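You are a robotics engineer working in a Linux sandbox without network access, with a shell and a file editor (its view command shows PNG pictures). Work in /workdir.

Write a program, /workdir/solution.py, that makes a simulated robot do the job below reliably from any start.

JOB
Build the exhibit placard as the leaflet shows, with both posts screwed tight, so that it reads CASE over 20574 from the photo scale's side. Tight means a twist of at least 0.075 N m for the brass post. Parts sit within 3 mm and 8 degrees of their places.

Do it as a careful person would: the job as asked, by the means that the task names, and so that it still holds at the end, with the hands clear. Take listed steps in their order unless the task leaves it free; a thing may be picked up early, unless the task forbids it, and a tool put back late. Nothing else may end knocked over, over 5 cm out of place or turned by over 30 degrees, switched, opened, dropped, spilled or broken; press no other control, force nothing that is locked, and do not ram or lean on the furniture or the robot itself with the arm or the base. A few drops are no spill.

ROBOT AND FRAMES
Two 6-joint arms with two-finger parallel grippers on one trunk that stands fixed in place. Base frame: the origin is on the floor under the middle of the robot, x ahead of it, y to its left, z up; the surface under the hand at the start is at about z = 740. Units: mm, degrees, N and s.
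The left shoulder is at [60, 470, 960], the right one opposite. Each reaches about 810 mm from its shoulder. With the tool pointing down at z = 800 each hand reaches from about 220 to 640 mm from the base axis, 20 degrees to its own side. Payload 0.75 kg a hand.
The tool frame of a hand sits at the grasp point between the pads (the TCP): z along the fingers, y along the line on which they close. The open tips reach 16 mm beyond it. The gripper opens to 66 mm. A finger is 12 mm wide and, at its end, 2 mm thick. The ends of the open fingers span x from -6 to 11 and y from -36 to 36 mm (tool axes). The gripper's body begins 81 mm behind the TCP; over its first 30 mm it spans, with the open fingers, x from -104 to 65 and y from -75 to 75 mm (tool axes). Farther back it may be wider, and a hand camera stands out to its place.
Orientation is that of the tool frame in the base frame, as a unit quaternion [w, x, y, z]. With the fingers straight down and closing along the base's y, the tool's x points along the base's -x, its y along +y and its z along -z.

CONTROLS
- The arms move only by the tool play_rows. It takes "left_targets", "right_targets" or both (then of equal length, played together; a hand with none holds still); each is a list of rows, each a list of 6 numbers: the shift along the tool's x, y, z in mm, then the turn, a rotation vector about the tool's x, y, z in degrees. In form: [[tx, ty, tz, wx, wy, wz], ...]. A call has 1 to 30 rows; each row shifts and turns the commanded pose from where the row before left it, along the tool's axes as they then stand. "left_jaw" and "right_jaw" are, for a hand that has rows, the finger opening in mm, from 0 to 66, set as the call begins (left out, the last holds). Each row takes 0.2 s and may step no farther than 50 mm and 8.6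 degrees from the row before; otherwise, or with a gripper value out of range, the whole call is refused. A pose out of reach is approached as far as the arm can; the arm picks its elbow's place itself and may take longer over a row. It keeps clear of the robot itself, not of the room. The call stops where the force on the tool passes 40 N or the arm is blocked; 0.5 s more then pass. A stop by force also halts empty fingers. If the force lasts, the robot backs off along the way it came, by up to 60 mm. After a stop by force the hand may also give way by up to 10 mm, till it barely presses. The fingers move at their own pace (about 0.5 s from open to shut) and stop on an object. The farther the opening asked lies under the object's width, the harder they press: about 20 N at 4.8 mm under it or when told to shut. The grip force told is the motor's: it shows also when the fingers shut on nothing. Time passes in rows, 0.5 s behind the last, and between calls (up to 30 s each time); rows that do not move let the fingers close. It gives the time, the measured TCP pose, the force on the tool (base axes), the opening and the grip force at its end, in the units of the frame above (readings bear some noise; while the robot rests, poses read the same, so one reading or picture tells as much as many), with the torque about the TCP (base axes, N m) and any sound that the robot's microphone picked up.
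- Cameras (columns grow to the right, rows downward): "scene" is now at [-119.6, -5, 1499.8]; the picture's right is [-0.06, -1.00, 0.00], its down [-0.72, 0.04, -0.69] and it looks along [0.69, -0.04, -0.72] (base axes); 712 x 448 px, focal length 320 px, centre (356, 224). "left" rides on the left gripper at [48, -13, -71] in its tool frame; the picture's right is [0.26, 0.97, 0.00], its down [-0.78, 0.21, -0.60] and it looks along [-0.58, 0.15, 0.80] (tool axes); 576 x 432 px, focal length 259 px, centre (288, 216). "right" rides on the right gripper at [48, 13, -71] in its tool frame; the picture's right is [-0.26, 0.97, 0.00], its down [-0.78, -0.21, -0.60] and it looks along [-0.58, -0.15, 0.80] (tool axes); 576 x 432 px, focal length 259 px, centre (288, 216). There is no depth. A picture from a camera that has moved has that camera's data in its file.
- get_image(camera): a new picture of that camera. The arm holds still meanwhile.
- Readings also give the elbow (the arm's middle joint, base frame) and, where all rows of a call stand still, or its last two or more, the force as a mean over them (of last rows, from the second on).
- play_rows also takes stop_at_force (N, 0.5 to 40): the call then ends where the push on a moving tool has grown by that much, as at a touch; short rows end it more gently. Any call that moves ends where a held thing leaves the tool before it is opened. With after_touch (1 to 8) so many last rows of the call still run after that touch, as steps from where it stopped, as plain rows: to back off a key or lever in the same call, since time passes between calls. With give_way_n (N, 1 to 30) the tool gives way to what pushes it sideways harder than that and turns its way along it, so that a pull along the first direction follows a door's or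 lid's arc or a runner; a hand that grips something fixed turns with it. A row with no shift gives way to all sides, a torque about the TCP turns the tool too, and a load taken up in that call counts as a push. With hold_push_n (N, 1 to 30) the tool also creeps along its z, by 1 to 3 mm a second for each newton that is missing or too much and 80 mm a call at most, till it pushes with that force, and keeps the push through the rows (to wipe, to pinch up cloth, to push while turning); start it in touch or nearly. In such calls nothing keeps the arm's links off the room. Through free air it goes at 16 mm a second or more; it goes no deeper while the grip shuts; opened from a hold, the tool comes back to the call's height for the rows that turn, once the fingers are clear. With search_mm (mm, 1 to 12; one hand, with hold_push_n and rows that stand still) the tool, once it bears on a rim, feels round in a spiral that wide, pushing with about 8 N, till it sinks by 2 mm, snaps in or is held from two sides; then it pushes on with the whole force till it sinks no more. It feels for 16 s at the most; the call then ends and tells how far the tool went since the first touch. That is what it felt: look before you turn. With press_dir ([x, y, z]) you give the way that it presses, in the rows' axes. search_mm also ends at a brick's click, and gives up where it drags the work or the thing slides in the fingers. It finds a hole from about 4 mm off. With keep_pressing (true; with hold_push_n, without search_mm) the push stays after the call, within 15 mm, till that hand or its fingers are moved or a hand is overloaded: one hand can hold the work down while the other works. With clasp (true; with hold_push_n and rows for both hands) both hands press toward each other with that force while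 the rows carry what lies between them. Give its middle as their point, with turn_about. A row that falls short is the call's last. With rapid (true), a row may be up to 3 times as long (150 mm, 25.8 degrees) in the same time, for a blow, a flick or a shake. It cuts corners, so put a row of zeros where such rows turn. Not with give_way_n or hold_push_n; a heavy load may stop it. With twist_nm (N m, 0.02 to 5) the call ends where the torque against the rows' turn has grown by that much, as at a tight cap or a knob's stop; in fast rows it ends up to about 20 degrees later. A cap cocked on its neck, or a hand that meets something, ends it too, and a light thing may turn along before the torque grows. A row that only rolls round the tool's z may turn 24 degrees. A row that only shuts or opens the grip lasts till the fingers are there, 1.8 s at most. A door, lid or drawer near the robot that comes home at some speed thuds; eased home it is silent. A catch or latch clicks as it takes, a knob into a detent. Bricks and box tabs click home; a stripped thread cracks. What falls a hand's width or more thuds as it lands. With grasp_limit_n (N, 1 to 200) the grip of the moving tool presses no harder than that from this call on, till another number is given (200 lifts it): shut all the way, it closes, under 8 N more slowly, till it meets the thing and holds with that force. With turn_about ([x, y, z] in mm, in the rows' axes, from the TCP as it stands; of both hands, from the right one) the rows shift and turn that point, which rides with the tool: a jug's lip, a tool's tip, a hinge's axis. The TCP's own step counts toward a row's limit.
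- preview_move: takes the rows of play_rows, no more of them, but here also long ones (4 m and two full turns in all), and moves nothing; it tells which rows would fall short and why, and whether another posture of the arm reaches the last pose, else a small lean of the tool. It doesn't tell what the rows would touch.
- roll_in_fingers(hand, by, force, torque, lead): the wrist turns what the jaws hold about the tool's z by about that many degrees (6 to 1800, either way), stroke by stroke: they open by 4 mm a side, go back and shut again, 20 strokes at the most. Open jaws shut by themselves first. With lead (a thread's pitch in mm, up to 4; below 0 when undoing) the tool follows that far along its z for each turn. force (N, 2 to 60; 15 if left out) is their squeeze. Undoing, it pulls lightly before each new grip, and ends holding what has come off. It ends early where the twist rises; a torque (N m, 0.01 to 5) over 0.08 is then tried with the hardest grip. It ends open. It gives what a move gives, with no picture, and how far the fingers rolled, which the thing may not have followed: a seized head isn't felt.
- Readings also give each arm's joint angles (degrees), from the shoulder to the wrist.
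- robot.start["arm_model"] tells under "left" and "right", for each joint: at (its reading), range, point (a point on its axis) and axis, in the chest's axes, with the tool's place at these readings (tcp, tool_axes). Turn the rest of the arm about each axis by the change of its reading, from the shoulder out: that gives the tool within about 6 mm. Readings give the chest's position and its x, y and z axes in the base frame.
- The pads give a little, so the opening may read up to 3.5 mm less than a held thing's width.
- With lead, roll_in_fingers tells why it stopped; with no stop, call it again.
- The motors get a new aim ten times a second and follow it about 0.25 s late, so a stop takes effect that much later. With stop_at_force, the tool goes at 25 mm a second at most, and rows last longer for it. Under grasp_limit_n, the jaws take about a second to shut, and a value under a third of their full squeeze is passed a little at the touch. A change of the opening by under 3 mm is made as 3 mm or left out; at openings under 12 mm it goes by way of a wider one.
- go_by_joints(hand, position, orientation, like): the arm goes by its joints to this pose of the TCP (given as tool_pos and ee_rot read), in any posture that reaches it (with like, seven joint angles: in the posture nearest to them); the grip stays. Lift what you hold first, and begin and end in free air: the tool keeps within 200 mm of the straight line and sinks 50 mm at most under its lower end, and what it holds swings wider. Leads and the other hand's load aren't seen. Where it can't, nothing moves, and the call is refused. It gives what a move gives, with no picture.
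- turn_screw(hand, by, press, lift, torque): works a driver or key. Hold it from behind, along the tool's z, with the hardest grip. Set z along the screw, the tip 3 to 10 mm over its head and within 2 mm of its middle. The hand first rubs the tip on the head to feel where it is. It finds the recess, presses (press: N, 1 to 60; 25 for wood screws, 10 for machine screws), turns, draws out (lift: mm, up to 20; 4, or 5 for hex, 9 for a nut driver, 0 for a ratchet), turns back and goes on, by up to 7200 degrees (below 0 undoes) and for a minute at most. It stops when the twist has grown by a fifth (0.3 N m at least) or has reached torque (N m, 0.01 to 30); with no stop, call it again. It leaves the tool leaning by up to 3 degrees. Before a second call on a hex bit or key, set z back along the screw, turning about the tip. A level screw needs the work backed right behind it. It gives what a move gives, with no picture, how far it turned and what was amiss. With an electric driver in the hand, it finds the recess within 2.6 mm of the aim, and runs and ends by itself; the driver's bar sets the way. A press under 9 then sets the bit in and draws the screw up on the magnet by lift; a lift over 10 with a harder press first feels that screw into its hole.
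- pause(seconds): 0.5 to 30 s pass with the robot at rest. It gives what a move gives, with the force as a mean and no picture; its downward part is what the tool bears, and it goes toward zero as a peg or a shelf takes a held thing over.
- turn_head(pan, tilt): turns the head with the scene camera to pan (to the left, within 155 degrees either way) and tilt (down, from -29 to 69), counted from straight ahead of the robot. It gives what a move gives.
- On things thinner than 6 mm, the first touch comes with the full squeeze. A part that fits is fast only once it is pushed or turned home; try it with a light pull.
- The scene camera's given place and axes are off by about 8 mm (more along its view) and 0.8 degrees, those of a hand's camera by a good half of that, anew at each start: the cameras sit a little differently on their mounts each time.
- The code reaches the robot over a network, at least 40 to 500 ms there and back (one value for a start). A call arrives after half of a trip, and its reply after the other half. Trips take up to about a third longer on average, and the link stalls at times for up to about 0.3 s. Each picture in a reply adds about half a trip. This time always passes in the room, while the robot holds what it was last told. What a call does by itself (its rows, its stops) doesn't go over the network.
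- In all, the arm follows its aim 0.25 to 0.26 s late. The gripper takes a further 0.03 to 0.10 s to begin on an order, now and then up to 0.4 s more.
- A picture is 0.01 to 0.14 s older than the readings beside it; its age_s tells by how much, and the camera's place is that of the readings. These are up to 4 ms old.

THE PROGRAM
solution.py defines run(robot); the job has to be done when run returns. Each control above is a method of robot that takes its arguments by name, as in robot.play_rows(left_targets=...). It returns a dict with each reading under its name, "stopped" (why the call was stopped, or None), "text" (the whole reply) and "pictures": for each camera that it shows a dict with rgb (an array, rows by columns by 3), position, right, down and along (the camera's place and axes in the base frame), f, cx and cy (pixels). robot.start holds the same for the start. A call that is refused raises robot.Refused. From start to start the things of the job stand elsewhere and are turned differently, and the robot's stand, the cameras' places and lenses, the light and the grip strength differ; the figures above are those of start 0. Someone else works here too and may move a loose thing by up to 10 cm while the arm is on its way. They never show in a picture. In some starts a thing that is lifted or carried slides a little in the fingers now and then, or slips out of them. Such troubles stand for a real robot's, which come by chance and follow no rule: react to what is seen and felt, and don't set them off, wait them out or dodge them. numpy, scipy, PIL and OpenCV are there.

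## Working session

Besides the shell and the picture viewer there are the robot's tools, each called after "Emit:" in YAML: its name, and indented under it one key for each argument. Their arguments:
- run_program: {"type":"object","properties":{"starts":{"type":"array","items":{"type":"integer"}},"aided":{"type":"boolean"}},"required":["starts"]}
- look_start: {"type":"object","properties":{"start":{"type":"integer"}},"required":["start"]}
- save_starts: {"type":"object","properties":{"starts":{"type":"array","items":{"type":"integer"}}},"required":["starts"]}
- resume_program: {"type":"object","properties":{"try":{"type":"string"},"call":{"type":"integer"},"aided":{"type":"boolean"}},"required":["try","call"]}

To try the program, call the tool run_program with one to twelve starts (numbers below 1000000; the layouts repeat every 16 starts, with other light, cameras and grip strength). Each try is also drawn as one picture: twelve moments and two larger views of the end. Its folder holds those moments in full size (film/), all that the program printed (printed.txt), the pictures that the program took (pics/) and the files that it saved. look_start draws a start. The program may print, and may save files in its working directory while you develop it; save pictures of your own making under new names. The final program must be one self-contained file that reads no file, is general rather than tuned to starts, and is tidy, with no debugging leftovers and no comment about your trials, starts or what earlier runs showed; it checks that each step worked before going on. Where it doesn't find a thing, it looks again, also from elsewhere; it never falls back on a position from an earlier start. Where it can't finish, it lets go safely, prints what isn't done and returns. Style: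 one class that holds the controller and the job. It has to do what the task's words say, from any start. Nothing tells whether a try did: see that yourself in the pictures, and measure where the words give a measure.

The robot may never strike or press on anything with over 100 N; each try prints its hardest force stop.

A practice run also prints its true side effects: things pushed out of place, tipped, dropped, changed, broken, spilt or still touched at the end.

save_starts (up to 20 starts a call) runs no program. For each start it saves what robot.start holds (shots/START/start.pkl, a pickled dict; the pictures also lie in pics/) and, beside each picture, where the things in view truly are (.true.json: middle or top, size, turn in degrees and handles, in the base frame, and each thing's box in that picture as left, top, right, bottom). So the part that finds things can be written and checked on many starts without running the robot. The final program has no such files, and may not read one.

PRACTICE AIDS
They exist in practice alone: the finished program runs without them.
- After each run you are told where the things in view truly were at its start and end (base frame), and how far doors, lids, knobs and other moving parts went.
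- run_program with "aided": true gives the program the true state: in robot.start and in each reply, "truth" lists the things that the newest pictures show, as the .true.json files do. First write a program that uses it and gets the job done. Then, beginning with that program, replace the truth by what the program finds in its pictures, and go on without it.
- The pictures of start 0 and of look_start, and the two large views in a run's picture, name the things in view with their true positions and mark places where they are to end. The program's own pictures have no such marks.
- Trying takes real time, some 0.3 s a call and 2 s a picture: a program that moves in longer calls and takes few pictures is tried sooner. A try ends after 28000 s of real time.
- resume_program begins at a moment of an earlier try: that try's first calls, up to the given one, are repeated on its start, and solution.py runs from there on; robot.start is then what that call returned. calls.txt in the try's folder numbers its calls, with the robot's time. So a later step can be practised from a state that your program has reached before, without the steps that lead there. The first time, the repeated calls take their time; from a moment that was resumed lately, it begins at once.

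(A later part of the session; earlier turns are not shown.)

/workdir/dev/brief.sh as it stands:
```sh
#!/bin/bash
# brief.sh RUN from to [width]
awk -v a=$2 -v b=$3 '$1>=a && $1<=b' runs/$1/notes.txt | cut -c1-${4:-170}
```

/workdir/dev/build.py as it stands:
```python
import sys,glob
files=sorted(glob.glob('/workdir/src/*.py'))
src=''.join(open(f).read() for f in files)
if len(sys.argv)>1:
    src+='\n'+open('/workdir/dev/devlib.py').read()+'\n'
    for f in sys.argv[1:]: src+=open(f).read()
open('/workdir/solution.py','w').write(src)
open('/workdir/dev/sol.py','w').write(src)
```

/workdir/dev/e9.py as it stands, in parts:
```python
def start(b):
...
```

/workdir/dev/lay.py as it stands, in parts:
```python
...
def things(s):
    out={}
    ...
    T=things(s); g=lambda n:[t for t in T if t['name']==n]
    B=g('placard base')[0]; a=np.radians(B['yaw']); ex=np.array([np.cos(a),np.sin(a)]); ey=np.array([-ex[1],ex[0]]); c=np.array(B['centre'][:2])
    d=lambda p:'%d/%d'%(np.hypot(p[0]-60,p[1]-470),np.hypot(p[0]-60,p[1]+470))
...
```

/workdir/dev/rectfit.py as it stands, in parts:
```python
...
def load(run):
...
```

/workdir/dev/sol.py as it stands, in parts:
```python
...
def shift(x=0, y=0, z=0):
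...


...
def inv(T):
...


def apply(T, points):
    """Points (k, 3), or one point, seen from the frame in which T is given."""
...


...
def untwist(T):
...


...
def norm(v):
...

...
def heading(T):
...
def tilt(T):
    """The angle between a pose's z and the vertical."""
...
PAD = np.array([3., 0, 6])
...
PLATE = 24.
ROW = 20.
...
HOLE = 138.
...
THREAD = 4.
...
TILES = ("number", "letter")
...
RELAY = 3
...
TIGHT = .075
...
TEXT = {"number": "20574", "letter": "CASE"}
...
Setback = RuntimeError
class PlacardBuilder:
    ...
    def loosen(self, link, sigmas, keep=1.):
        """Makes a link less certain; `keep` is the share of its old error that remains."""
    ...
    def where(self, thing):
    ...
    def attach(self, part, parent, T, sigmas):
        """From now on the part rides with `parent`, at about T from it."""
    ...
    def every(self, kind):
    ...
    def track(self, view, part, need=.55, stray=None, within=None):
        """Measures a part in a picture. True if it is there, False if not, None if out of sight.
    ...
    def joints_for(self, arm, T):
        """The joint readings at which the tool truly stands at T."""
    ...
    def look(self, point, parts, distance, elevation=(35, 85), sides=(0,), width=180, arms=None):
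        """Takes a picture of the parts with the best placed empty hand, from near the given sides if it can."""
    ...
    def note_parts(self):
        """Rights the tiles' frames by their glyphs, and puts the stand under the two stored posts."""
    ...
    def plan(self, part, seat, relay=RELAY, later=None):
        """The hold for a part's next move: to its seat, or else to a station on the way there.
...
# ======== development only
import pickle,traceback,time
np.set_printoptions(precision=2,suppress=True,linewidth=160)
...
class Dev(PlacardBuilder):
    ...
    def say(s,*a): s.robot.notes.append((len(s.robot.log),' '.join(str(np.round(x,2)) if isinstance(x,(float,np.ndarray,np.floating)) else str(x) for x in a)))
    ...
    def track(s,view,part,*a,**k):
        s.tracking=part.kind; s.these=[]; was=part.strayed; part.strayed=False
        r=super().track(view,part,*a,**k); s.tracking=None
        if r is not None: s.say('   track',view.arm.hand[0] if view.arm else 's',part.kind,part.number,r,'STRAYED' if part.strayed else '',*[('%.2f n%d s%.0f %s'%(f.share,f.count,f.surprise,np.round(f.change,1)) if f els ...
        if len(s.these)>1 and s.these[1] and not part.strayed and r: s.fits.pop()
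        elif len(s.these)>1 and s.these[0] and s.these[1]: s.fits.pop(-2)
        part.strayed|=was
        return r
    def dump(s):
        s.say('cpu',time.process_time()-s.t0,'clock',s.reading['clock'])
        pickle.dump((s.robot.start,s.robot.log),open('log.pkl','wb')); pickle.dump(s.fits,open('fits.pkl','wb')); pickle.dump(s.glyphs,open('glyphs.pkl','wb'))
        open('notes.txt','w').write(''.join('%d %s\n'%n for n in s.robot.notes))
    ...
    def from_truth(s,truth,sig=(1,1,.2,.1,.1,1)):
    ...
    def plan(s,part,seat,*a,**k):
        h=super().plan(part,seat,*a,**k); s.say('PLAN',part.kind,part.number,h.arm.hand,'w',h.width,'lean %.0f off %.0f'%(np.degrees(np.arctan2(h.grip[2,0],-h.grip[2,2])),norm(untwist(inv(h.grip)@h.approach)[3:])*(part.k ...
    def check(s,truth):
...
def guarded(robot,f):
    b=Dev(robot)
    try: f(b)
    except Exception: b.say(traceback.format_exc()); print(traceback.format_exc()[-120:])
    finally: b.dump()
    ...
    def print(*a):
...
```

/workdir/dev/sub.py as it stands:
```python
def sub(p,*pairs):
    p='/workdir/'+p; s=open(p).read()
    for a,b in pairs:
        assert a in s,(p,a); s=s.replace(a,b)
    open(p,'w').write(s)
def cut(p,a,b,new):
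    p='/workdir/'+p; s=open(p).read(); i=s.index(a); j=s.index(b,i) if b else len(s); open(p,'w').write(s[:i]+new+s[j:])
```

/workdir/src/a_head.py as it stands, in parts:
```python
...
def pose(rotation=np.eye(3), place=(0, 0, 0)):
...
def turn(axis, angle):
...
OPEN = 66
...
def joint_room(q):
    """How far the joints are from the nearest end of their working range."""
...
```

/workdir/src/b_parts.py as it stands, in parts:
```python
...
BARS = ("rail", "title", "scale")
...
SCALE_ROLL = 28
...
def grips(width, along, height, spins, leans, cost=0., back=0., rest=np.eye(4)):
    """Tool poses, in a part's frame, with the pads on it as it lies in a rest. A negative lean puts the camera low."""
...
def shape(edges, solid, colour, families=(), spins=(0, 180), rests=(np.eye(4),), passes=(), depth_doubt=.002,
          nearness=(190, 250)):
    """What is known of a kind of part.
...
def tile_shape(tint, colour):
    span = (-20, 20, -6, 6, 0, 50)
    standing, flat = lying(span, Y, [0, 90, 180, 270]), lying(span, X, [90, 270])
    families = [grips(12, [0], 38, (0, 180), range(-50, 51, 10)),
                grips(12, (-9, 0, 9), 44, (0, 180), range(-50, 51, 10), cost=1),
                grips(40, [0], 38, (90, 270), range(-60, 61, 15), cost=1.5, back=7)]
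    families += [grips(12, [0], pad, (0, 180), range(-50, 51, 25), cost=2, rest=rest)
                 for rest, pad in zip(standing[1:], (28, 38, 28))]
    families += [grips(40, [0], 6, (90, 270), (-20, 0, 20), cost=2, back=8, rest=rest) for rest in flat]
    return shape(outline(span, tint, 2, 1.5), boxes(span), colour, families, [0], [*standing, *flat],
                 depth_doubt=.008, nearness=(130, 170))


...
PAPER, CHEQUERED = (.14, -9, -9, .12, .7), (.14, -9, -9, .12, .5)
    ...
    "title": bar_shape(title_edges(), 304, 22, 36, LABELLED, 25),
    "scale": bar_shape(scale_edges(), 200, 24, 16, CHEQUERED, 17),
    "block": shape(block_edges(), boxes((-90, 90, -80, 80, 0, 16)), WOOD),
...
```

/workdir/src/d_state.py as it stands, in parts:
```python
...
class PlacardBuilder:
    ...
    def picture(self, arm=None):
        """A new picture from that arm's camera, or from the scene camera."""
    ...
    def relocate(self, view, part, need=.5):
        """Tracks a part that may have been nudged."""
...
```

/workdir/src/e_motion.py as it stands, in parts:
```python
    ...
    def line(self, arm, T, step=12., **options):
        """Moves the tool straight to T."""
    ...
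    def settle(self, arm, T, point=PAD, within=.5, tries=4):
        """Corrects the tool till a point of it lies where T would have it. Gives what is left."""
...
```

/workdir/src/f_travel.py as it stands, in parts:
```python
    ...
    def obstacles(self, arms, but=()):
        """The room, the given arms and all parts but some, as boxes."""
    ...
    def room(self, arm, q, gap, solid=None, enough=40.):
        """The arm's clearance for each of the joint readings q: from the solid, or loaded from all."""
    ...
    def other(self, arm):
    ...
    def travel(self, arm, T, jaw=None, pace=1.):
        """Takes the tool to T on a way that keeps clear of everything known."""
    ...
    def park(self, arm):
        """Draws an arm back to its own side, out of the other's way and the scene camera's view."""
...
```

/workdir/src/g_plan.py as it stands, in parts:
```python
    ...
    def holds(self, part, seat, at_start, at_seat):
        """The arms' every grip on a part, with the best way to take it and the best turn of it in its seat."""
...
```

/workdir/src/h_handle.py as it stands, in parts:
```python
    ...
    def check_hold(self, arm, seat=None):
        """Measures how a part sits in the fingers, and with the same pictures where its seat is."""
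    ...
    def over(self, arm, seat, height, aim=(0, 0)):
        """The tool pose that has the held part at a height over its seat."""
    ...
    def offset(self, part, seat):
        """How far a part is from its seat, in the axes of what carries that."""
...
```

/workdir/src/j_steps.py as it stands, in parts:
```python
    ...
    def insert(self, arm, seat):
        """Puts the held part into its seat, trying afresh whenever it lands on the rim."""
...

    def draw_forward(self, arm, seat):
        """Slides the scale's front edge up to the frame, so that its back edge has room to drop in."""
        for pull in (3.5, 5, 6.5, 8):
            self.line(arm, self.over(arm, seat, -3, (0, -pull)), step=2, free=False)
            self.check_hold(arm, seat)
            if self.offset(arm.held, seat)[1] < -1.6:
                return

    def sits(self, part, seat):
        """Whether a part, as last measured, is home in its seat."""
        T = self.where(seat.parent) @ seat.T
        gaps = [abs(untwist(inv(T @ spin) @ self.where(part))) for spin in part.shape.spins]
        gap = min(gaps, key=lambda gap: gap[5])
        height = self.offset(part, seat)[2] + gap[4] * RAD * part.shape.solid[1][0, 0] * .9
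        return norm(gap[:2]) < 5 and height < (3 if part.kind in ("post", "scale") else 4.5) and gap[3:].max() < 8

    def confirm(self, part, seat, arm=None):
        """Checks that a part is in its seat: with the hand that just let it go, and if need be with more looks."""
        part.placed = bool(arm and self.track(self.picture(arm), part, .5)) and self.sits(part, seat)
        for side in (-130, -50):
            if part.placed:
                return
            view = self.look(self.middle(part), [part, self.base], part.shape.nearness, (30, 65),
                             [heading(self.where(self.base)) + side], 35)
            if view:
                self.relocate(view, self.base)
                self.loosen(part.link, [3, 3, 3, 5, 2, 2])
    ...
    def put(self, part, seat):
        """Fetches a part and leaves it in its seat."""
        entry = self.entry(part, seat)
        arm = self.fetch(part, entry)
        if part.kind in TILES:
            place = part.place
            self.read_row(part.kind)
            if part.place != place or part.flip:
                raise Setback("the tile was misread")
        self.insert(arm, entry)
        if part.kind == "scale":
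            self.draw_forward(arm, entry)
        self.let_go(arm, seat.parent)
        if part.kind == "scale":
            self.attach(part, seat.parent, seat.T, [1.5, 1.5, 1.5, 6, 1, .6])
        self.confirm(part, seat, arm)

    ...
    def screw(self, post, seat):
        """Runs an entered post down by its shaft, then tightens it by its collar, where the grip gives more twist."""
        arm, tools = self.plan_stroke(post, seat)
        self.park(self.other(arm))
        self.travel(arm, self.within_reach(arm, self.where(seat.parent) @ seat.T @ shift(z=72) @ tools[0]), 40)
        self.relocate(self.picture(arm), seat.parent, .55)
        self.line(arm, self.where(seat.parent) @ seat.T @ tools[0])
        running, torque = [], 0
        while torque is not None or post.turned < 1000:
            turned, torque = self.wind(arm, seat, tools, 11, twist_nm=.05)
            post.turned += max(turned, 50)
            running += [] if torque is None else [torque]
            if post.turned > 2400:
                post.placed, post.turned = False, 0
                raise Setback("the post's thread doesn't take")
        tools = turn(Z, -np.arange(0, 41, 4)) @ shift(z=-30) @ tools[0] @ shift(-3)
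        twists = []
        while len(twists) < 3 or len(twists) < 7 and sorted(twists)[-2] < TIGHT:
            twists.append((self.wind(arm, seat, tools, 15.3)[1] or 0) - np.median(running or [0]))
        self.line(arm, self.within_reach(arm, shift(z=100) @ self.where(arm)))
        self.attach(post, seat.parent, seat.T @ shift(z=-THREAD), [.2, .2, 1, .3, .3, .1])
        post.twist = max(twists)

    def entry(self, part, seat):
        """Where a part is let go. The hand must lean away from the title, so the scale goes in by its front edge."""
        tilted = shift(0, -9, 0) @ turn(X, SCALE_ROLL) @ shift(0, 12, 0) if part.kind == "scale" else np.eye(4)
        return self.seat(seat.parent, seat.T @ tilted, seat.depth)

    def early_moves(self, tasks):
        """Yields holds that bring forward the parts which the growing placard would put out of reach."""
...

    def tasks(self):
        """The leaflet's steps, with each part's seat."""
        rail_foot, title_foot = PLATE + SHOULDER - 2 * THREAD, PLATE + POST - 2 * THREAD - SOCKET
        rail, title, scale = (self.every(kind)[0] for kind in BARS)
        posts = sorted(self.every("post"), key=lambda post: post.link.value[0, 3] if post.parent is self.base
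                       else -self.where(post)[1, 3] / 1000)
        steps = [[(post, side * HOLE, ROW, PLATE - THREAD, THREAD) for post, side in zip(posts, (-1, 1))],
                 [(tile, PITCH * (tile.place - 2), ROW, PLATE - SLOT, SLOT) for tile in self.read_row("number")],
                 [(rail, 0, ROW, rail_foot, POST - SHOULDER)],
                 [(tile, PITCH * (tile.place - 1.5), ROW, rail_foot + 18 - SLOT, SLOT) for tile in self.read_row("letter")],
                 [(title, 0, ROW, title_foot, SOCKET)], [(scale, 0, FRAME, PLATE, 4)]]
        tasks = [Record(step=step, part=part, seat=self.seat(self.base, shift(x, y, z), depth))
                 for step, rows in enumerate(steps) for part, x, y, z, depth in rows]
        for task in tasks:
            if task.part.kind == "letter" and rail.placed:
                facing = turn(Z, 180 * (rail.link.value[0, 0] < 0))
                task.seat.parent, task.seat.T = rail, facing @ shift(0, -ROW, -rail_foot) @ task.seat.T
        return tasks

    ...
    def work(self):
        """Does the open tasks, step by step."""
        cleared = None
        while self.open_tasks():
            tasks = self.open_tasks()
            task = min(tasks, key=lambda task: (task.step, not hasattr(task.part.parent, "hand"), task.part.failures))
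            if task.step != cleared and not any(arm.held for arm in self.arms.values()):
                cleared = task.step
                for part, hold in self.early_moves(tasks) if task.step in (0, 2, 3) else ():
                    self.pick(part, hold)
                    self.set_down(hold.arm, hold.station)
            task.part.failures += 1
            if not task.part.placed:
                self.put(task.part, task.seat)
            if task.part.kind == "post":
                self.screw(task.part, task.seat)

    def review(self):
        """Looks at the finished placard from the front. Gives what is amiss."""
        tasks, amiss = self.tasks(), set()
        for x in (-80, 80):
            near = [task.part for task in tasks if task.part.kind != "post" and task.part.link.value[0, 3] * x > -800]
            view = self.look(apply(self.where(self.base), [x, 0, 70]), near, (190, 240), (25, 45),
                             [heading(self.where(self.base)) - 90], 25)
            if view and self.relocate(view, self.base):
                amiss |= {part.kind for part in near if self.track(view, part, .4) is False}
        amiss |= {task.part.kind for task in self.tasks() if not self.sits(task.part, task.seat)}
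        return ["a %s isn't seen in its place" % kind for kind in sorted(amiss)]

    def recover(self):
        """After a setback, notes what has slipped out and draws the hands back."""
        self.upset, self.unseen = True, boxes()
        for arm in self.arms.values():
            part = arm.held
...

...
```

```bash
cd /workdir && cat > /tmp/ed3.py <<'E'
import sys; sys.path.insert(0,'/workdir/dev')
from sub import sub,cut
sub('src/j_steps.py',('(3.5, 5, 6.5, 8)','(3.5, 5, 6.5)'),
('''        while torque is not None or post.turned < 1000:
''','''        while post.turned < (1000 if torque is None else 2400):
'''),
('''            if post.turned > 2400:
                post.placed, post.turned = False, 0
                raise Setback("the post's thread doesn't take")
''',''),
('''        self.attach(post, seat.parent, seat.T @ shift(z=-THREAD), [.2, .2, 1, .3, .3, .1])
        post.twist = max(twists)
''','''        if sorted(twists)[-2] < TIGHT and post.failures < 3:
            post.turned = 900
            raise Setback("the post isn't tight yet")
        self.attach(post, seat.parent, seat.T @ shift(z=-THREAD), [.2, .2, 1, .3, .3, .1])
        post.twist = max(twists)
'''),
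('''        posts = sorted(self.every("post"), key=lambda post: post.link.value[0, 3] if post.parent is self.base
                       else -self.where(post)[1, 3] / 1000)
''','''
        def rightness(post):
            x, y, z = self.on_base(post)
            return x if norm([abs(x) - HOLE, y - ROW, z - PLATE]) < 15 else x / 1000

        posts = sorted(self.every("post"), key=rightness)
'''),
('''    def tasks(self):''','''    def on_base(self, part):
        return apply(inv(self.where(self.base)), self.where(part)[:3, 3])

    def tasks(self):'''),
('''            task.part.failures += 1
            if not task.part.placed:
                self.put(task.part, task.seat)
            if task.part.kind == "post":
                self.screw(task.part, task.seat)
''','''            part, seat = task.part, task.seat
            part.failures += 1
            if not hasattr(part.parent, "hand") and self.sits(part, seat):
                self.attach(part, seat.parent, inv(self.where(seat.parent)) @ self.where(part), np.ones(6))
                part.placed = False
                self.confirm(part, seat)
            else:
                self.put(part, seat)
            if part.kind == "post":
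                self.screw(part, seat)
'''),
('''        entry = self.entry(part, seat)
        arm = self.fetch''','''        entry, part.placed = self.entry(part, seat), False
        arm = self.fetch'''))
sub('src/j_steps.py',('''                part.placed = False
                self.confirm(part, seat)''','''                self.confirm(part, seat)'''))
cut('src/j_steps.py','    def review(','    def recover(','''    def review(self):
        """Looks at the finished placard from the front. Gives what is amiss."""
        tasks = [task for task in self.tasks() if task.part.kind != "post"]
        verdicts = [set() for _ in tasks]
        for x in (-80, 80):
            near = [i for i, task in enumerate(tasks) if self.on_base(task.part)[0] * x > -800]
            view = self.look(apply(self.where(self.base), [x, 0, 70]), [tasks[i].part for i in near], (190, 240),
                             (25, 45), [heading(self.where(self.base)) - 90], 25)
            for i in near if view and self.relocate(view, self.base) else ():
                self.loosen(tasks[i].part.link, [1, 1, 1, 2, .3, .3])
                verdicts[i].add(self.track(view, tasks[i].part, .4))
        return ["a %s isn't seen in its place" % task.part.kind for task, verdict in zip(tasks, verdicts)
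                if False in verdict and True not in verdict or not self.sits(task.part, task.seat)]

''')
sub('dev/devlib.py',
("s.these=[]; was=part.strayed; part.strayed=False","s.these=[]; s.loosened=False"),
("'STRAYED' if part.strayed else ''","'STRAYED' if s.loosened else ''"),
("and not part.strayed and r","and not s.loosened and r"),
("        part.strayed|=was\n",""),
("    def dump(s):","    def loosen(s,*a,**k): s.loosened=True; super().loosen(*a,**k)\n    def dump(s):"),
("h=super().plan(part,seat,*a,**k); s.say('PLAN',part.kind,part.number,h.arm.hand,'w',h.width,'lean %.0f off %.0f'%(np.degrees(np.arctan2(h.grip[2,0],-h.grip[2,2])),norm(untwist(inv(h.grip)@h.approach)[3:])*(part.kind!='post')),'take %.1f give %.1f'%(h.take,h.give),'' if h.station is None else 'station %s %.0f'%(h.station[:2,3].round(),heading(h.station))); return h",
 "h=super().plan(part,seat,*a,**k); s.say('PLAN',part.kind,part.number,h.arm.hand,'w',h.width,'pad',apply(h.grip,PAD).round(),'lean %.0f off %.0f'%(np.degrees(np.arctan2(h.grip[2,0],-h.grip[2,2])),norm(untwist(inv(h.grip)@h.approach)[3:])),'take %.1f give %.1f'%(h.take,h.give),'' if h.station is None else 'station %s %.0f %.0f'%(h.station[:3,3].round(),heading(h.station),tilt(h.station))); return h"),
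("except Exception: b.say(traceback.format_exc()); print(traceback.format_exc()[-120:])","except Exception: b.say(traceback.format_exc()); sys.stdout.write(traceback.format_exc()[-120:])"),
("import pickle,traceback,time","import pickle,traceback,time,sys"))
E
python3 /tmp/ed3.py
cat > dev/offplan.py <<'E'
# plans every step of every layout without the robot
import sys,pickle,time,os; os.environ['OMP_NUM_THREADS']=os.environ['OPENBLAS_NUM_THREADS']='1'; sys.path.insert(0,'/workdir/dev')
from sol import *
from lay import things
from multiprocessing import Pool
class Fake:
    Refused=Exception
    def __init__(s,st): s.start=st
def setup(n):
    b=Dev(Fake(pickle.load(open(f'/workdir/shots/{n}/start.pkl','rb')))); b.from_truth(things(n)); rng=np.random.default_rng(n)
    for k in TILES:
        for t,i in zip(b.every(k),rng.permutation(len(TEXT[k]))): t.marks=np.zeros((len(TEXT[k]),4)); t.marks[i,0]=1
    b.note_parts(); return b
def chain(b,part,seat):
    txt=part.kind[0]+':'; ok=False
    for k in range(7):
        try: h=b.plan(part,b.entry(part,seat),RELAY*(1+k))
        except Setback as e: txt+='FAIL'; break
        lean=np.degrees(np.arctan2(h.grip[2,0],-h.grip[2,2]))
        txt+='%s%d%+.0f/%.0f'%(h.arm.hand[0].upper(),h.width,lean,norm(untwist(inv(h.grip)@h.approach)[3:]))+('*' if h.cost>.99 else '')
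        for a in b.arms.values(): a.held=None
        if h.station is None: txt+='(%.1f,%.1f)'%(h.take,h.give); ok=h.take+h.give<5; break
        txt+='(%.1f)'%h.take+('^' if h.aloft else '>')+('%.0f'%tilt(h.station) if tilt(h.station)>5 else '')
        if h.aloft:
            h.arm.q=b.joints_for(h.arm,h.station@h.grip); b.attach(part,h.arm,inv(h.grip),[1]*6); h.arm.gap=h.arm.width=h.width; h.arm.held=part
        else: b.attach(part,None,h.station,[1]*6)
    for a in b.arms.values(): a.held=None
    return txt,ok
def one(n):
    b=setup(n); t0=time.process_time(); out=[]; tasks=b.tasks()
    for i,task in enumerate(tasks):
        part,seat=task.part,task.seat
        if i in(0,7,8):
            for p,h in b.early_moves(tasks[i:]): out.append('EARLY-%s(%.1f)'%(p.kind,h.take)); b.attach(p,None,h.station,[1]*6)
        txt,ok=chain(b,part,seat)
        b.attach(part,seat.parent,seat.T@shift(z=-4*(part.kind=='post')),[1]*6)
        if not ok or '*' in txt and part.kind!='post': out.append(txt)
        elif '>' in txt or '^' in txt: out.append(part.kind[0]+'>')
    return '%d %s cpu %.0f'%(n,' '.join(out),time.process_time()-t0)
if __name__=='__main__':
    for r in Pool(os.cpu_count()).imap(one,list(map(int,sys.argv[1:])) or range(16)): print(r,flush=True)
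E
nproc; python3 dev/build.py dev/e12.py && time python3 dev/offplan.py
```

```text
2
0 n> n> l> l> l> s:FAIL cpu 9
1 EARLY-title(3.5) p> n:L40-45/26*(7.0)>L12-30/0(0.4,0.8) s:FAIL cpu 13
2 p> n> n> s:FAIL cpu 8
3 n> n:R40-30/0*(2.0)>R12-20/0(0.2,0.7) n> n> l> l> s:FAIL cpu 11
4 EARLY-title(7.0) p> n:FAIL n:L12-0/0(0.0)>L12-40/0(0.8,4.3) n:L12-50/0*(2.6)>90R12-65/0*(2.7,6.6) l> s:FAIL cpu 13
5 p> n:L12-10/0*(1.8,2.1) n> l:L40-30/0*(3.2)>L12-10/0(0.0,0.2) s:FAIL cpu 9
6 n> n> n> n> l:L40-30/0*(1.9)>L12-20/0(0.2,0.3) l> s:FAIL cpu 10
7 EARLY-letter(3.2) EARLY-title(3.3) n:L12-10/0*(1.0,2.9) n> n> l> s:FAIL cpu 11
8 p> n> l> t:R22-35/12(6.6,1.7) s:FAIL cpu 18
9 n> n> n> n> l> l> t:R22-35/12(6.8,1.5) s:FAIL cpu 19
10 p> n> l:L40+30/13*(6.0)>L12-10/0(0.0,0.2) t> s:FAIL cpu 20
11 p:R16-50/0(2.3,3.3) l:L40-30/0*(2.0,2.5) l> s:FAIL cpu 3
12 n:L40-15/0*(1.7)>R12-30/0(0.4,1.2) n> n> l> s:FAIL cpu 7
13 n:L12-10/0*(1.0,3.1) n> n> n> r:R24-0/6(3.2,1.9) l:L40-30/0*(1.9)>R12-10/0(0.0,0.1) l> s:FAIL cpu 9
14 n> n> n:R40-30/0*(2.1)>R12-0/0(0.0,0.1) n> n> l> l> s:FAIL cpu 11
15 n> n> n:L40+15/0*(1.9)>R12-0/0(0.0,0.1) n> n> l> l> l> s:FAIL cpu 13
real	1m34.196s
user	3m1.552s
sys	0m0.480s
```

```bash
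cd /workdir && for s in 0 1 5; do n=$(grep ">> put ('scale" runs/021_start$s/notes.txt | head -1 | cut -d' ' -f1); echo == $s; dev/brief.sh 021_start$s $n $((n+34)) 200 | grep -v "track . base" | head -16; done
```

```text
== 0
820    track r title 3 True  0.93 n138 s0 [ 0.2 -0.4  0.4  0.6 -0.1  0.2]
820    truth [464.0, -23.0, 884.0] yaw -96.0 tilt 0 [866.0, 902.0] est [468.34 -21.44 885.  ] -96 1
820 PUT title [ 0.09  0.94  0.84  0.77  0.04 -0.02]
820 >> put ('scale', 4) t=1445
820 PLAN scale 4 right w 24 lean -0 off 0 take 0.3 give 1.3 
820 >> pick ('scale', 4) t=1445
822    track r scale 4 True  0.98 n195 s1 [-0.1 -1.4  0.1 -0.1  0.  -0.1]
824    track r scale 4 True  0.98 n193 s0 [ 0.2 -0.1  0.2  0.1 -0.  -0.1]
829    track r scale 4 True  0.96 n166 s1 [ 0.  -0.5 -0.3 -0.2 -0.  -0.2]
831    track r scale 4 True  0.99 n171 s0 [ 0.  -0.  -0.  -0.1  0.  -0. ]
833    track r scale 4 True  0.99 n171 s0 [ 0. -0.  0.  0.  0.  0.]
835    track r scale 4 True  0.99 n172 s0 [ 0. -0.  0.  0. -0. -0.]
844    track r scale 4 True  0.99 n172 s0 [ 0.  -0.1  0.   0.  -0.   0. ]
844    truth [413.0, -17.0, 777.0] yaw 84.0 tilt 28 [765.0, 790.0] est [416.54 -16.19 777.43] -96 28
844 PECK scale -2.3 aim [0. 0.] hover [0.19 1.16 7.91] seen [-1.68  0.22 -2.36  0.48 -0.01  0.71] F [-3.7 -7.1  5.6]
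847 >> confirm ('scale', 4) t=1482
== 1
879    track l title 3 True  0.96 n139 s1 [ 0.6 -0.3 -0.7 -0.4  0.2 -0.1]
879    truth [491.0, 53.0, 884.0] yaw -87.0 tilt 0 [866.0, 902.0] est [489.69  50.61 883.44] -87 0
879 PUT title [ 2.22  1.17 -0.51 -0.17 -0.02 -0.01]
879 >> put ('scale', 4) t=1460
879 PLAN scale 4 right w 24 lean -7 off 0 take 0.5 give 1.6 
879 >> pick ('scale', 4) t=1460
882    track r scale 4 True  0.99 n202 s2 [-0.6  0.2 -1.  -0.1  0.3  0.3]
884    track r scale 4 True  0.98 n191 s2 [ 0.3  0.  -0.5 -0.3 -0.2  0.1]
888    track r scale 4 True  0.97 n160 s3 [-0.5  0.4  0.6 -0.1  0.1 -0.5]
890    track r scale 4 True  0.98 n160 s0 [-0.1  0.1  0.1 -0.   0.  -0. ]
892    track r scale 4 True  0.99 n161 s0 [-0.   0.1  0.   0.   0.   0. ]
894    track r scale 4 True  0.98 n159 s0 [-0.  0.  0. -0.  0.  0.]
903    track r scale 4 True  0.99 n163 s0 [-0.  0.  0. -0. -0.  0.]
903    truth [440.0, 51.0, 777.0] yaw -87.0 tilt 28 [763.0, 790.0] est [437.7   51.05 776.23] 93 28
903 PECK scale -2.9 aim [0. 0.] hover [ 0.71 -0.11  7.43] seen [-0.77  2.17 -3.47  0.45  0.34 -0.05] F [0.7 0.8 5.1]
906 >> confirm ('scale', 4) t=1502
== 5
838    track l title 3 True  0.94 n301 s6 [-7.8  0.2 -0.1  1.  -0.4  0.1]
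838    truth [472.0, 47.0, 884.0] yaw -92.0 tilt 0 [866.0, 902.0] est [477.94  56.61 883.57] -91 1
838 PUT title [-0.47  1.37 -0.58  0.9   0.09 -0.03]
838 >> put ('scale', 4) t=1426
838 PLAN scale 4 right w 24 lean -7 off 0 take 0.5 give 1.6 
838 >> pick ('scale', 4) t=1426
841    track r scale 4 True  0.98 n198 s1 [ 0.  -0.6 -0.6  0.  -0.2  0. ]
843    track r scale 4 True  0.99 n198 s1 [-0.1 -0.2 -0.5  0.   0.1 -0.1]
848    track r scale 4 True  0.98 n175 s1 [-0.1 -0.4 -0.2 -0.2  0.1  0.1]
850    track r scale 4 True  0.99 n178 s0 [-0.  -0.  -0.1 -0.2 -0.  -0. ]
852    track r scale 4 True  0.99 n179 s0 [-0.  -0.  -0.  -0.1  0.  -0. ]
854    track r scale 4 True  0.99 n178 s0 [ 0. -0.  0. -0. -0. -0.]
865    track r scale 4 True  0.99 n179 s0 [ 0.  -0.  -0.  -0.  -0.2  0. ]
865    truth [422.0, 48.0, 776.0] yaw -92.0 tilt 29 [763.0, 789.0] est [427.34  58.22 775.34] -91 29
865 PECK scale -4.0 aim [0. 0.] hover [-0.25  0.16  8.33] seen [-1.35  3.17 -4.46  0.77  0.27 -0.03] F [-2.3 -4.1 11.3]
868 >> confirm ('scale', 4) t=1469
```

```bash
cd /workdir && python3 - <<'E'
import sys; sys.path.insert(0,'/workdir/dev')
from sub import sub,cut
sub('src/b_parts.py',('200, 24, 16, CHEQUERED, 17)','200, 24, 16, CHEQUERED, 19.5)'))
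sub('src/j_steps.py',('shift(0, -9, 0) @ turn(X, SCALE_ROLL)','shift(0, -10, 0) @ turn(X, SCALE_ROLL)'))
cut('src/j_steps.py','    def draw_forward(','    def sits(','''    def draw_forward(self, arm, seat):
        """Slides the scale's front edge up to the frame, so that its back edge has room to drop in."""
        for pull in (2.5, 4, 5.5):
            if self.offset(arm.held, seat)[1] > -.5:
                self.line(arm, self.over(arm, seat, -3, (0, -pull)), step=2, free=False)
                self.check_hold(arm, seat)

    def tuck(self, scale, seat):
        """Wipes a scale that rests on the frame's back bar forward with the fingertips, till it drops in."""
        entry, around = self.entry(scale, seat), self.obstacles([], [scale])
        hold = min(self.holds(scale, entry, around, around), key=lambda hold: hold.give)
        arm, tool = hold.arm, pose((entry.T @ hold.spin @ hold.grip)[:3, :3]) @ shift(-4, 0, -17.5)

        def tips_at(y, z):
            return self.where(self.base) @ seat.T @ shift(0, y, z) @ tool

        self.park(self.other(arm))
        self.travel(arm, tips_at(-20, 70), OPEN)
        self.relocate(self.picture(arm), self.base)
        self.line(arm, tips_at(2, 26), jaw=0)
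        self.settle(arm, tips_at(2, 24), within=1.2)
        for y, z in ((2, 13), (-7, 11), (-20, 70)):
            self.line(arm, tips_at(y, z), step=3, free=False)
        self.attach(scale, self.base, seat.T, [1.5, 1.5, 1.5, 6, 1, .6])

''')
sub('src/j_steps.py',('''                self.confirm(part, seat)
            else:''','''                self.confirm(part, seat)
            elif part.kind == "scale" and not part.parent and norm(self.on_base(part) - seat.T[:3, 3]) < 8:
                self.tuck(part, seat)
                self.confirm(part, seat)
            else:'''))
E
python3 dev/build.py dev/e12.py; cat > /tmp/t4.py <<'E'
import sys; sys.path.insert(0,'/workdir/dev')
from offplan import *
b=setup(4); tasks=b.tasks(); print(b.where(b.base).round(2))
for t in tasks[:2]: b.attach(t.part,t.seat.parent,t.seat.T@shift(z=-4),[1]*6)
for t in tasks[2:7]:
  part,seat=t.part,t.seat; around=b.obstacles([], [p for p in b.parts if p.kind in TILES+BARS])
  for arm in b.arms.values():
    poses,w,c=part.shape.grips; G=b.where(b.base)@seat.T
    rows=[]
    for i in range(len(poses)):
        if w[i]!=12 or c[i]>1.99: continue
        tools=np.array([shift(z=u)@G@poses[i] for u in(0,28)]); q=b.joints_for(arm,tools); fr=b.room(arm,q,24,around,10.)
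        rows.append((min(joint_room(q).min(),fr.min()-1),apply(poses[i],PAD).round(),round(np.degrees(np.arctan2(poses[i][2,0],-poses[i][2,2]))),joint_room(q).round(1),fr.round(1),q[0].round()))
    rows.sort(key=lambda r:-r[0])
    if rows[0][0]>-8:
      for r in rows[:2]: print(seat.T[0,3],arm.hand,*r[1:])
E
python3 /tmp/t4.py
```

```text
[[ -0.03   1.     0.   527.  ]
 [ -1.    -0.03   0.    56.  ]
 [  0.     0.     1.   740.  ]
 [  0.     0.     0.     1.  ]]
-96.0 left [-9.  0. 44.] -50 [16.4 19.6] [-2.  6.] [-17.  51.  73. -60.  58. 110.]
-96.0 left [-9.  0. 44.] -10 [-0.5 -4.3] [1.1 6. ] [ -35.   66.   28.    8.   91. -123.]
-48.0 left [ 0.  0. 38.] -10 [3.6 2.5] [2.8 5.6] [-34.  64.  34.  -9.  77.  59.]
-48.0 left [ 0.  0. 44.] -10 [3.9 1.7] [2.8 6.6] [-34.  64.  34.  -9.  78.  59.]
0.0 left [-9.  0. 44.] -30 [ 7.8 10.1] [10. 10.] [-32.  60.  46. -29.  62.  71.]
0.0 left [ 9.  0. 44.] -40 [ 7.6 10.2] [ 9.9 10. ] [-31.  60.  49. -42.  57.  81.]
48.0 left [ 0.  0. 44.] -50 [3. 6.] [ 6.2 10. ] [-32.  64.  45. -54.  55.  87.]
48.0 left [-9.  0. 44.] -40 [2.7 5.2] [10. 10.] [-33.  65.  40. -40.  59.  75.]
96.0 left [-9.  0. 44.] -50 [-5.8 -2.7] [10. 10.] [-35.  73.  27. -49.  58.  76.]
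96.0 left [ 0.  0. 44.] 50 [-8.6 -5.3] [ 9.8 10. ] [ -36.   76.   22.  -48.   59. -106.]
96.0 right [ 9.  0. 44.] -50 [11.3 14.3] [-2.  6.] [ 29.  56.  62.  60.  49. -96.]
96.0 right [ 9.  0. 44.] -40 [10.9 13.6] [-8.5  6. ] [ 31.  57.  56.  43.  52. -80.]
```

```bash
cd /workdir && python3 - <<'E'
import sys; sys.path.insert(0,'/workdir/dev')
from sub import sub,cut
sub('src/b_parts.py',('grips(12, (-9, 0, 9), 44, (0, 180), range(-50, 51, 10), cost=1)','grips(12, (-9, 0, 9), 43, (0, 180), range(-60, 61, 10), cost=1)'))
E
python3 dev/build.py dev/e12.py; time python3 dev/offplan.py
```

```text
0 n> n> l> l> l> cpu 9
1 EARLY-title(3.5) p> n:L40-45/26*(7.0)>L12-30/0(0.4,0.8) cpu 13
2 p> n> n> cpu 8
3 n> n:R40-30/0*(2.0)>R12-20/0(0.2,0.7) n> n> l> l> cpu 11
4 EARLY-title(7.0) p> n:FAIL n:L12-0/0(0.0)>L12-40/0(0.8,4.3) n:L12-0/0(0.0)>R12-60/0*(3.1,3.9) l> cpu 12
5 p> n:L12-10/0*(1.8,2.4) n> l:L40-30/0*(3.2)>L12-10/0(0.0,0.2) cpu 9
6 n> n> n> n> l:L40-30/0*(1.9)>L12-20/0(0.2,0.3) l> cpu 10
7 EARLY-letter(3.2) EARLY-title(3.3) n:L12-10/0*(1.0,3.3) n> n> l> cpu 11
8 p> n> l> t:R22-35/12(6.6,1.7) cpu 17
9 n> n> n> n> l> l> t:R22-35/12(6.8,1.5) cpu 20
10 p> n> l:L40+30/13*(6.0)>L12-10/0(0.0,0.2) t> cpu 20
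11 p:R16-50/0(2.3,3.3) l:L40-30/0*(2.0,2.5) l> cpu 3
12 n:L40-15/0*(1.7)>R12-30/0(0.4,1.2) n> n> l> cpu 7
13 n:L12-10/0*(1.0,3.4) n> n> n> r:R24-0/6(3.2,1.9) l:L40-30/0*(1.9)>R12-10/0(0.0,0.1) l> cpu 10
14 n> n> n:R40-30/0*(2.1)>R12-0/0(0.0,0.1) n> n> l> l> cpu 12
15 n> n> n:L40+15/0*(1.9)>R12-0/0(0.0,0.1) n> n> l> l> l> s:FAIL cpu 14
real	1m38.811s
user	3m5.245s
sys	0m0.436s
```

```bash
cd /workdir && python3 /tmp/t4.py | grep "^-96"; cat > /tmp/t15.py <<'E'
import sys; sys.path.insert(0,'/workdir/dev')
from offplan import *
for n in (15,0,4):
  b=setup(n); tasks=b.tasks(); print(b.where(b.base)[:2,3].round(),round(heading(b.where(b.base))),b.where(tasks[-1].part)[:2,3].round(),round(heading(b.where(tasks[-1].part))))
  for t in tasks[:-1]: b.attach(t.part,t.seat.parent,t.seat.T@shift(z=-4*(t.part.kind=='post')),[1]*6)
  t=tasks[-1]; around=b.obstacles([], [t.part]); e=b.entry(t.part,t.seat); H=b.holds(t.part,e,around,around)
  print(' take',min(h.take for h in H),'give',min(h.give for h in H))
  for arm in b.arms.values():
    poses,w,c=t.part.shape.grips; G=b.where(b.base)@e.T; rows=[]
    for i in range(len(poses)):
        if c[i]>1.99: continue
        tools=np.array([shift(z=u)@G@poses[i] for u in(0,20)]); q=b.joints_for(arm,tools); fr=b.room(arm,q,36,around,10.)
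        rows.append((min(joint_room(q).min(),fr.min()-1),apply(poses[i],PAD).round(),round(np.degrees(np.arctan2(poses[i][2,0],-poses[i][2,2]))),joint_room(q).round(1),fr.round(1),q[0].round()))
    rows.sort(key=lambda r:-r[0])
    for r in rows[:2]: print(' ',arm.hand,*r[1:])
E
python3 /tmp/t15.py
```

```text
-96.0 left [-9.  0. 43.] -60 [13.6 17.1] [4. 6.] [-15.  54.  74. -72.  63. 120.]
-96.0 left [ 0.  0. 43.] -60 [13.2 16.7] [0.8 6. ] [-16.  54.  73. -72.  62. 119.]
[ 459. -105.] -95 [ 377. -442.] -3
 take inf give 1.608661778409733
  left [-22.   0.  20.] 7 [6.2 8. ] [ 1.8 10. ] [ -62.   61.   44.   24.   55. -156.]
  left [-22.   0.  20.] -7 [4.6 6.3] [ 1.7 10. ] [-63.  63.  41.  23.  56.  25.]
  right [22.  0. 20.] 0 [25.7 27.8] [ 2.3 10. ] [ 54.  35.  97. -39.  40.  -3.]
  right [-22.   0.  20.] 0 [27.  29.2] [ 2.3 10. ] [ 56.  41.  86. -35.  45.  -5.]
[445. -22.] -96 [ 366. -392.] 109
 take 0.04500000000000008 give 1.5650913638930257
  left [22.  0. 20.] 0 [11.9 13.7] [ 2.3 10. ] [-64.  56.  55.  28.  57.  19.]
  left [-22.   0.  20.] 0 [19.8 21.8] [ 2.3 10. ] [-61.  48.  71.  31.  48.  17.]
  right [-22.   0.  20.] 0 [14.7 16.6] [ 2.3 10. ] [ 62.  53.  61. -31.  59.  -7.]
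  right [22.  0. 20.] 0 [22.7 24.8] [ 2.3 10. ] [ 61.  45.  77. -33.  51.  -4.]
[527.  56.] -92 [ 317. -236.] -73
 take 0.04499999999999788 give 1.5631308244647186
  left [ 0.  0. 20.] 0 [18.7 20.7] [ 2.3 10. ] [-51.  49.  69.  29.  47.  24.]
  left [22.  0. 20.] 0 [15.3 17.2] [ 2.3 10. ] [-53.  52.  62.  28.  50.  24.]
  right [22.  0. 20.] 7 [5.  6.7] [ 1.8 10. ] [ 55.  63.  42. -23.  56. 155.]
  right [22.  0. 20.] -7 [3.2 4.8] [ 1.7 10. ] [ 56.  64.  38. -23.  58. -25.]
```

```bash
cd /workdir && cat > /tmp/t4b.py <<'E'
import sys; sys.path.insert(0,'/workdir/dev')
from offplan import *
b=setup(4); tasks=b.tasks()
for t in tasks[:2]: b.attach(t.part,t.seat.parent,t.seat.T@shift(z=-4),[1]*6)
t=tasks[2]; around=b.obstacles([], [t.part]); H=b.holds(t.part,t.seat,around,around)
print(b.where(t.part)[:3,3],min(h.take for h in H),min(h.give for h in H))
print([(p.kind,b.where(p)[:2,3].round().tolist(),round(heading(b.where(p)))) for p in b.parts])
E
python3 /tmp/t4b.py; python3 - <<'E'
import cv2,numpy as np
a=[cv2.imread(f'/workdir/shots/{n}/pics/000_scene.png') for n in (15,4)]
cv2.imwrite('/workdir/v/a.png',np.vstack([cv2.resize(i[140:350],None,fx=2,fy=2,interpolation=cv2.INTER_CUBIC) for i in a]))
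E
```

```text
[419. 145. 740.] 0.3700466569746201 inf
[('base', [527.0, 56.0], -92), ('leaflet', [0.0, 0.0], 0), ('rail', [337.0, 47.0], -89), ('title', [631.0, 130.0], -90), ('scale', [317.0, -236.0], -73), ('block', [450.0, 365.0], -90), ('post', [552.0, 193.0], -92), ('post', [542.0, -83.0], -92), ('letter', [320.0, 317.0], -134), ('letter', [499.0, 531.0], 13), ('letter', [306.0, 376.0], -66), ('letter', [705.0, 329.0], -62), ('number', [566.0, 374.0], -155), ('number', [387.0, 80.0], 60), ('number', [419.0, 145.0], -34), ('number', [429.0, 195.0], -47), ('number', [560.0, 281.0], -160)]
```

View /workdir/v/a.png

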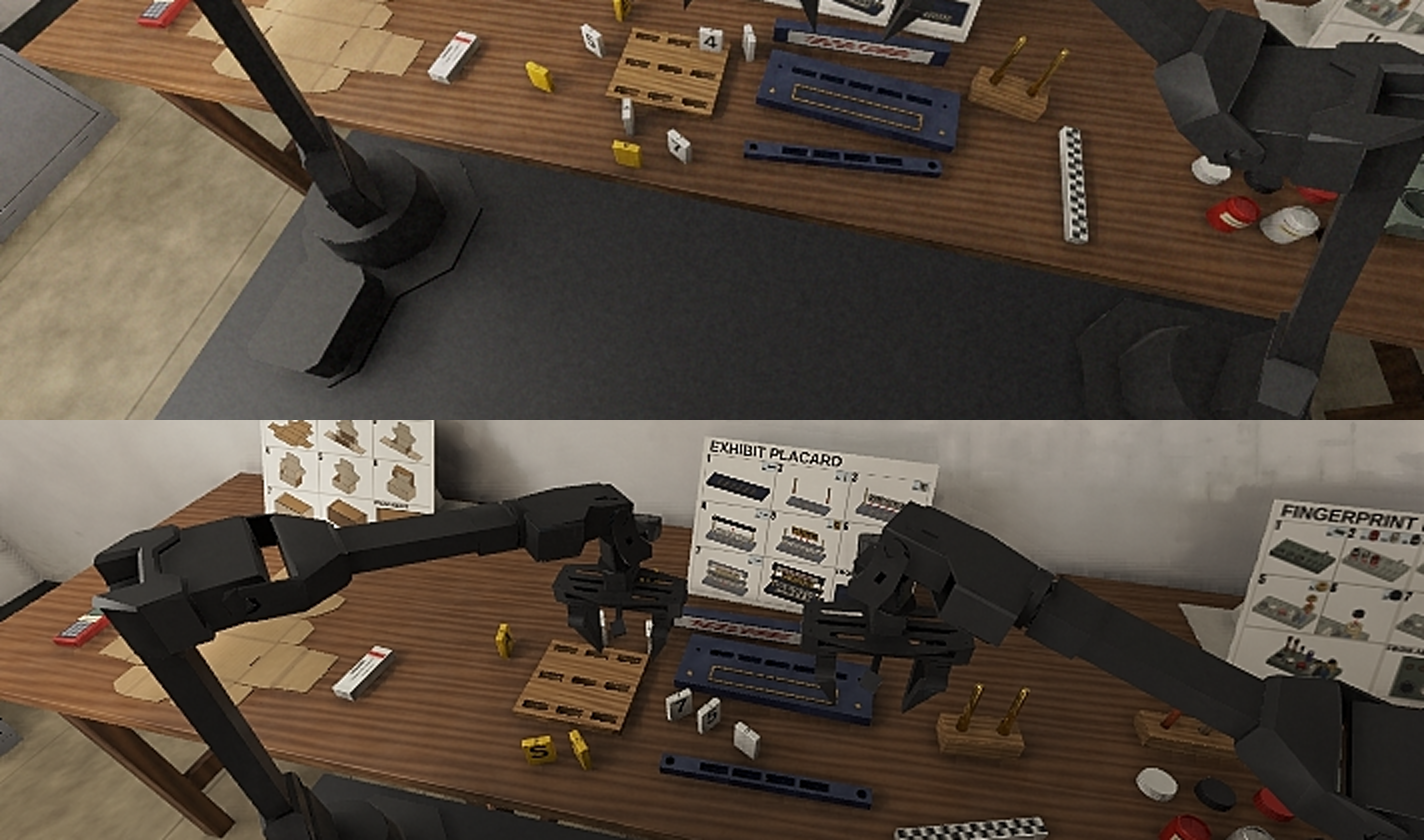

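```bash
cd /workdir && python3 - <<'E'
import pickle,cv2,numpy as np
ims=[]
xs=np.arange(820,200,-2.5); 
for n in range(16):
    p=pickle.load(open(f'shots/{n}/start.pkl','rb'))['pictures']['scene']; R=np.array([p['right'],p['down'],p['along']])
    ys=np.arange(-380,-780,-2.5); P=np.stack(np.broadcast_arrays(xs[:,None],ys[None],755.),-1); c=(P-p['position'])@R.T
    uv=(c[...,:2]/c[...,2:]*p['f']+[p['cx'],p['cy']]).astype(np.float32); im=cv2.remap(p['rgb'][:,:,::-1],uv[...,0],uv[...,1],cv2.INTER_CUBIC)
    im=np.clip(im*1.4,0,255).astype(np.uint8)
    for y in(-480,-600): im[::4,int((-380-y)/2.5)]=(0,255,255)
    for x in(335,480,515): im[int((820-x)/2.5),::4]=(0,255,255)
    cv2.putText(im,str(n),(2,12),0,.4,(255,255,255)); ims.append(im)
cv2.imwrite('v/a.png',np.vstack([np.hstack(ims[:8]),np.hstack(ims[8:])]))
E
```

```text
(no output)
```

View /workdir/v/a.png

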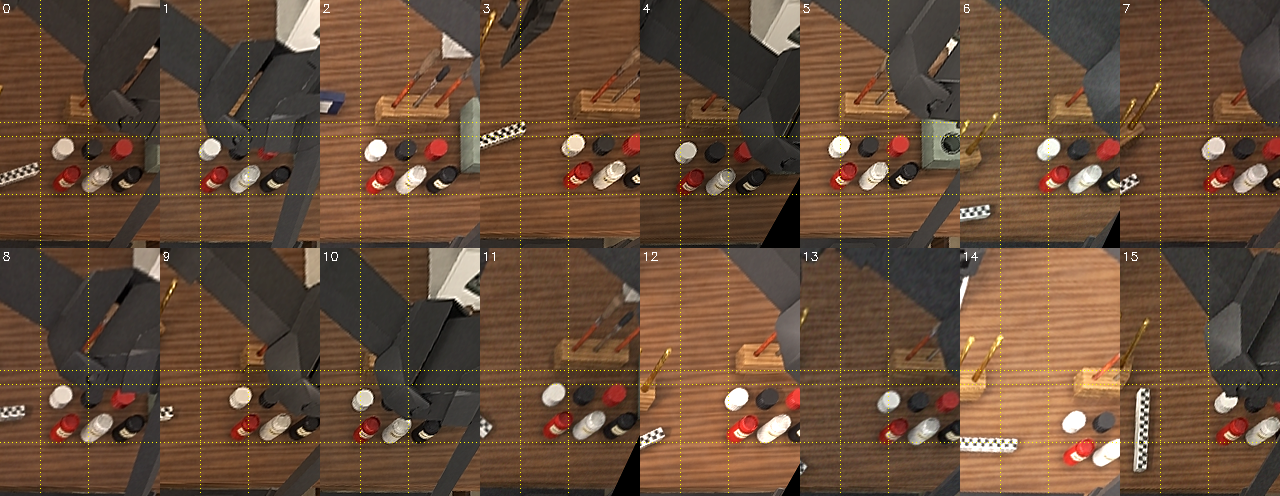

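```bash
cd /workdir && python3 - <<'E'
import pickle,cv2,numpy as np,sys
sys.path.insert(0,'dev')
from lay import things
rows=[]
xs=np.arange(820,200,-3.2)
for side,(a,b),lines in(('r',(-380,-640),(-470,-570)),('l',(860,480),(600,700))):
  ims=[]
  for n in range(16):
    T=things(n); y0=[t for t in T if t['name']=='placard base'][0]['centre'][1]
    p=pickle.load(open(f'shots/{n}/start.pkl','rb'))['pictures']['scene']; R=np.array([p['right'],p['down'],p['along']])
    ys=np.arange(a,b,-3.2); P=np.stack(np.broadcast_arrays(xs[:,None],y0+ys[None],750.),-1); c=(P-p['position'])@R.T
    uv=(c[...,:2]/c[...,2:]*p['f']+[p['cx'],p['cy']]).astype(np.float32); im=cv2.remap(p['rgb'][:,:,::-1],uv[...,0],uv[...,1],cv2.INTER_CUBIC)
    im=np.clip(im*1.4,0,255).astype(np.uint8)
    for y in lines: im[::4,int((a-y)/3.2)]=(0,255,255)
    for x in(335,480,660): im[int((820-x)/3.2),::4]=(0,255,255)
    cv2.putText(im,str(n),(2,12),0,.4,(255,255,255)); ims.append(im)
    if side=='l': print(n,y0,'tiles',max(t['centre'][1] for t in T if 'r tile' in t['name'])-y0,'scale',[t['centre'][1]-y0 for t in T if 'scale' in t['name']],end='; ')
  rows+= [np.hstack(ims)] if side=='r' else [np.hstack(ims[:8]),np.hstack(ims[8:])]
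w=max(r.shape[1] for r in rows)
cv2.imwrite('v/a.png',np.vstack([np.pad(r,((0,0),(0,w-r.shape[1]),(0,0))) for r in rows]))
E
```

```text
0 -22.0 tiles 517.0 scale [-370.0]; 1 52.0 tiles 483.0 scale [-284.0]; 2 65.0 tiles 446.0 scale [-322.0]; 3 -28.0 tiles 435.0 scale [-358.0]; 4 56.0 tiles 475.0 scale [-292.0]; 5 48.0 tiles 482.0 scale [-293.0]; 6 -56.0 tiles 470.0 scale [-295.0]; 7 -9.0 tiles 425.0 scale [-316.0]; 8 63.0 tiles 438.0 scale [-377.0]; 9 -38.0 tiles 479.0 scale [-288.0]; 10 85.0 tiles 356.0 scale [-355.0]; 11 19.0 tiles 479.0 scale [-333.0]; 12 -40.0 tiles 507.0 scale [-287.0]; 13 -36.0 tiles 451.0 scale [-270.0]; 14 -71.0 tiles 426.0 scale [-335.0]; 15 -105.0 tiles 523.0 scale [-337.0]; 
```

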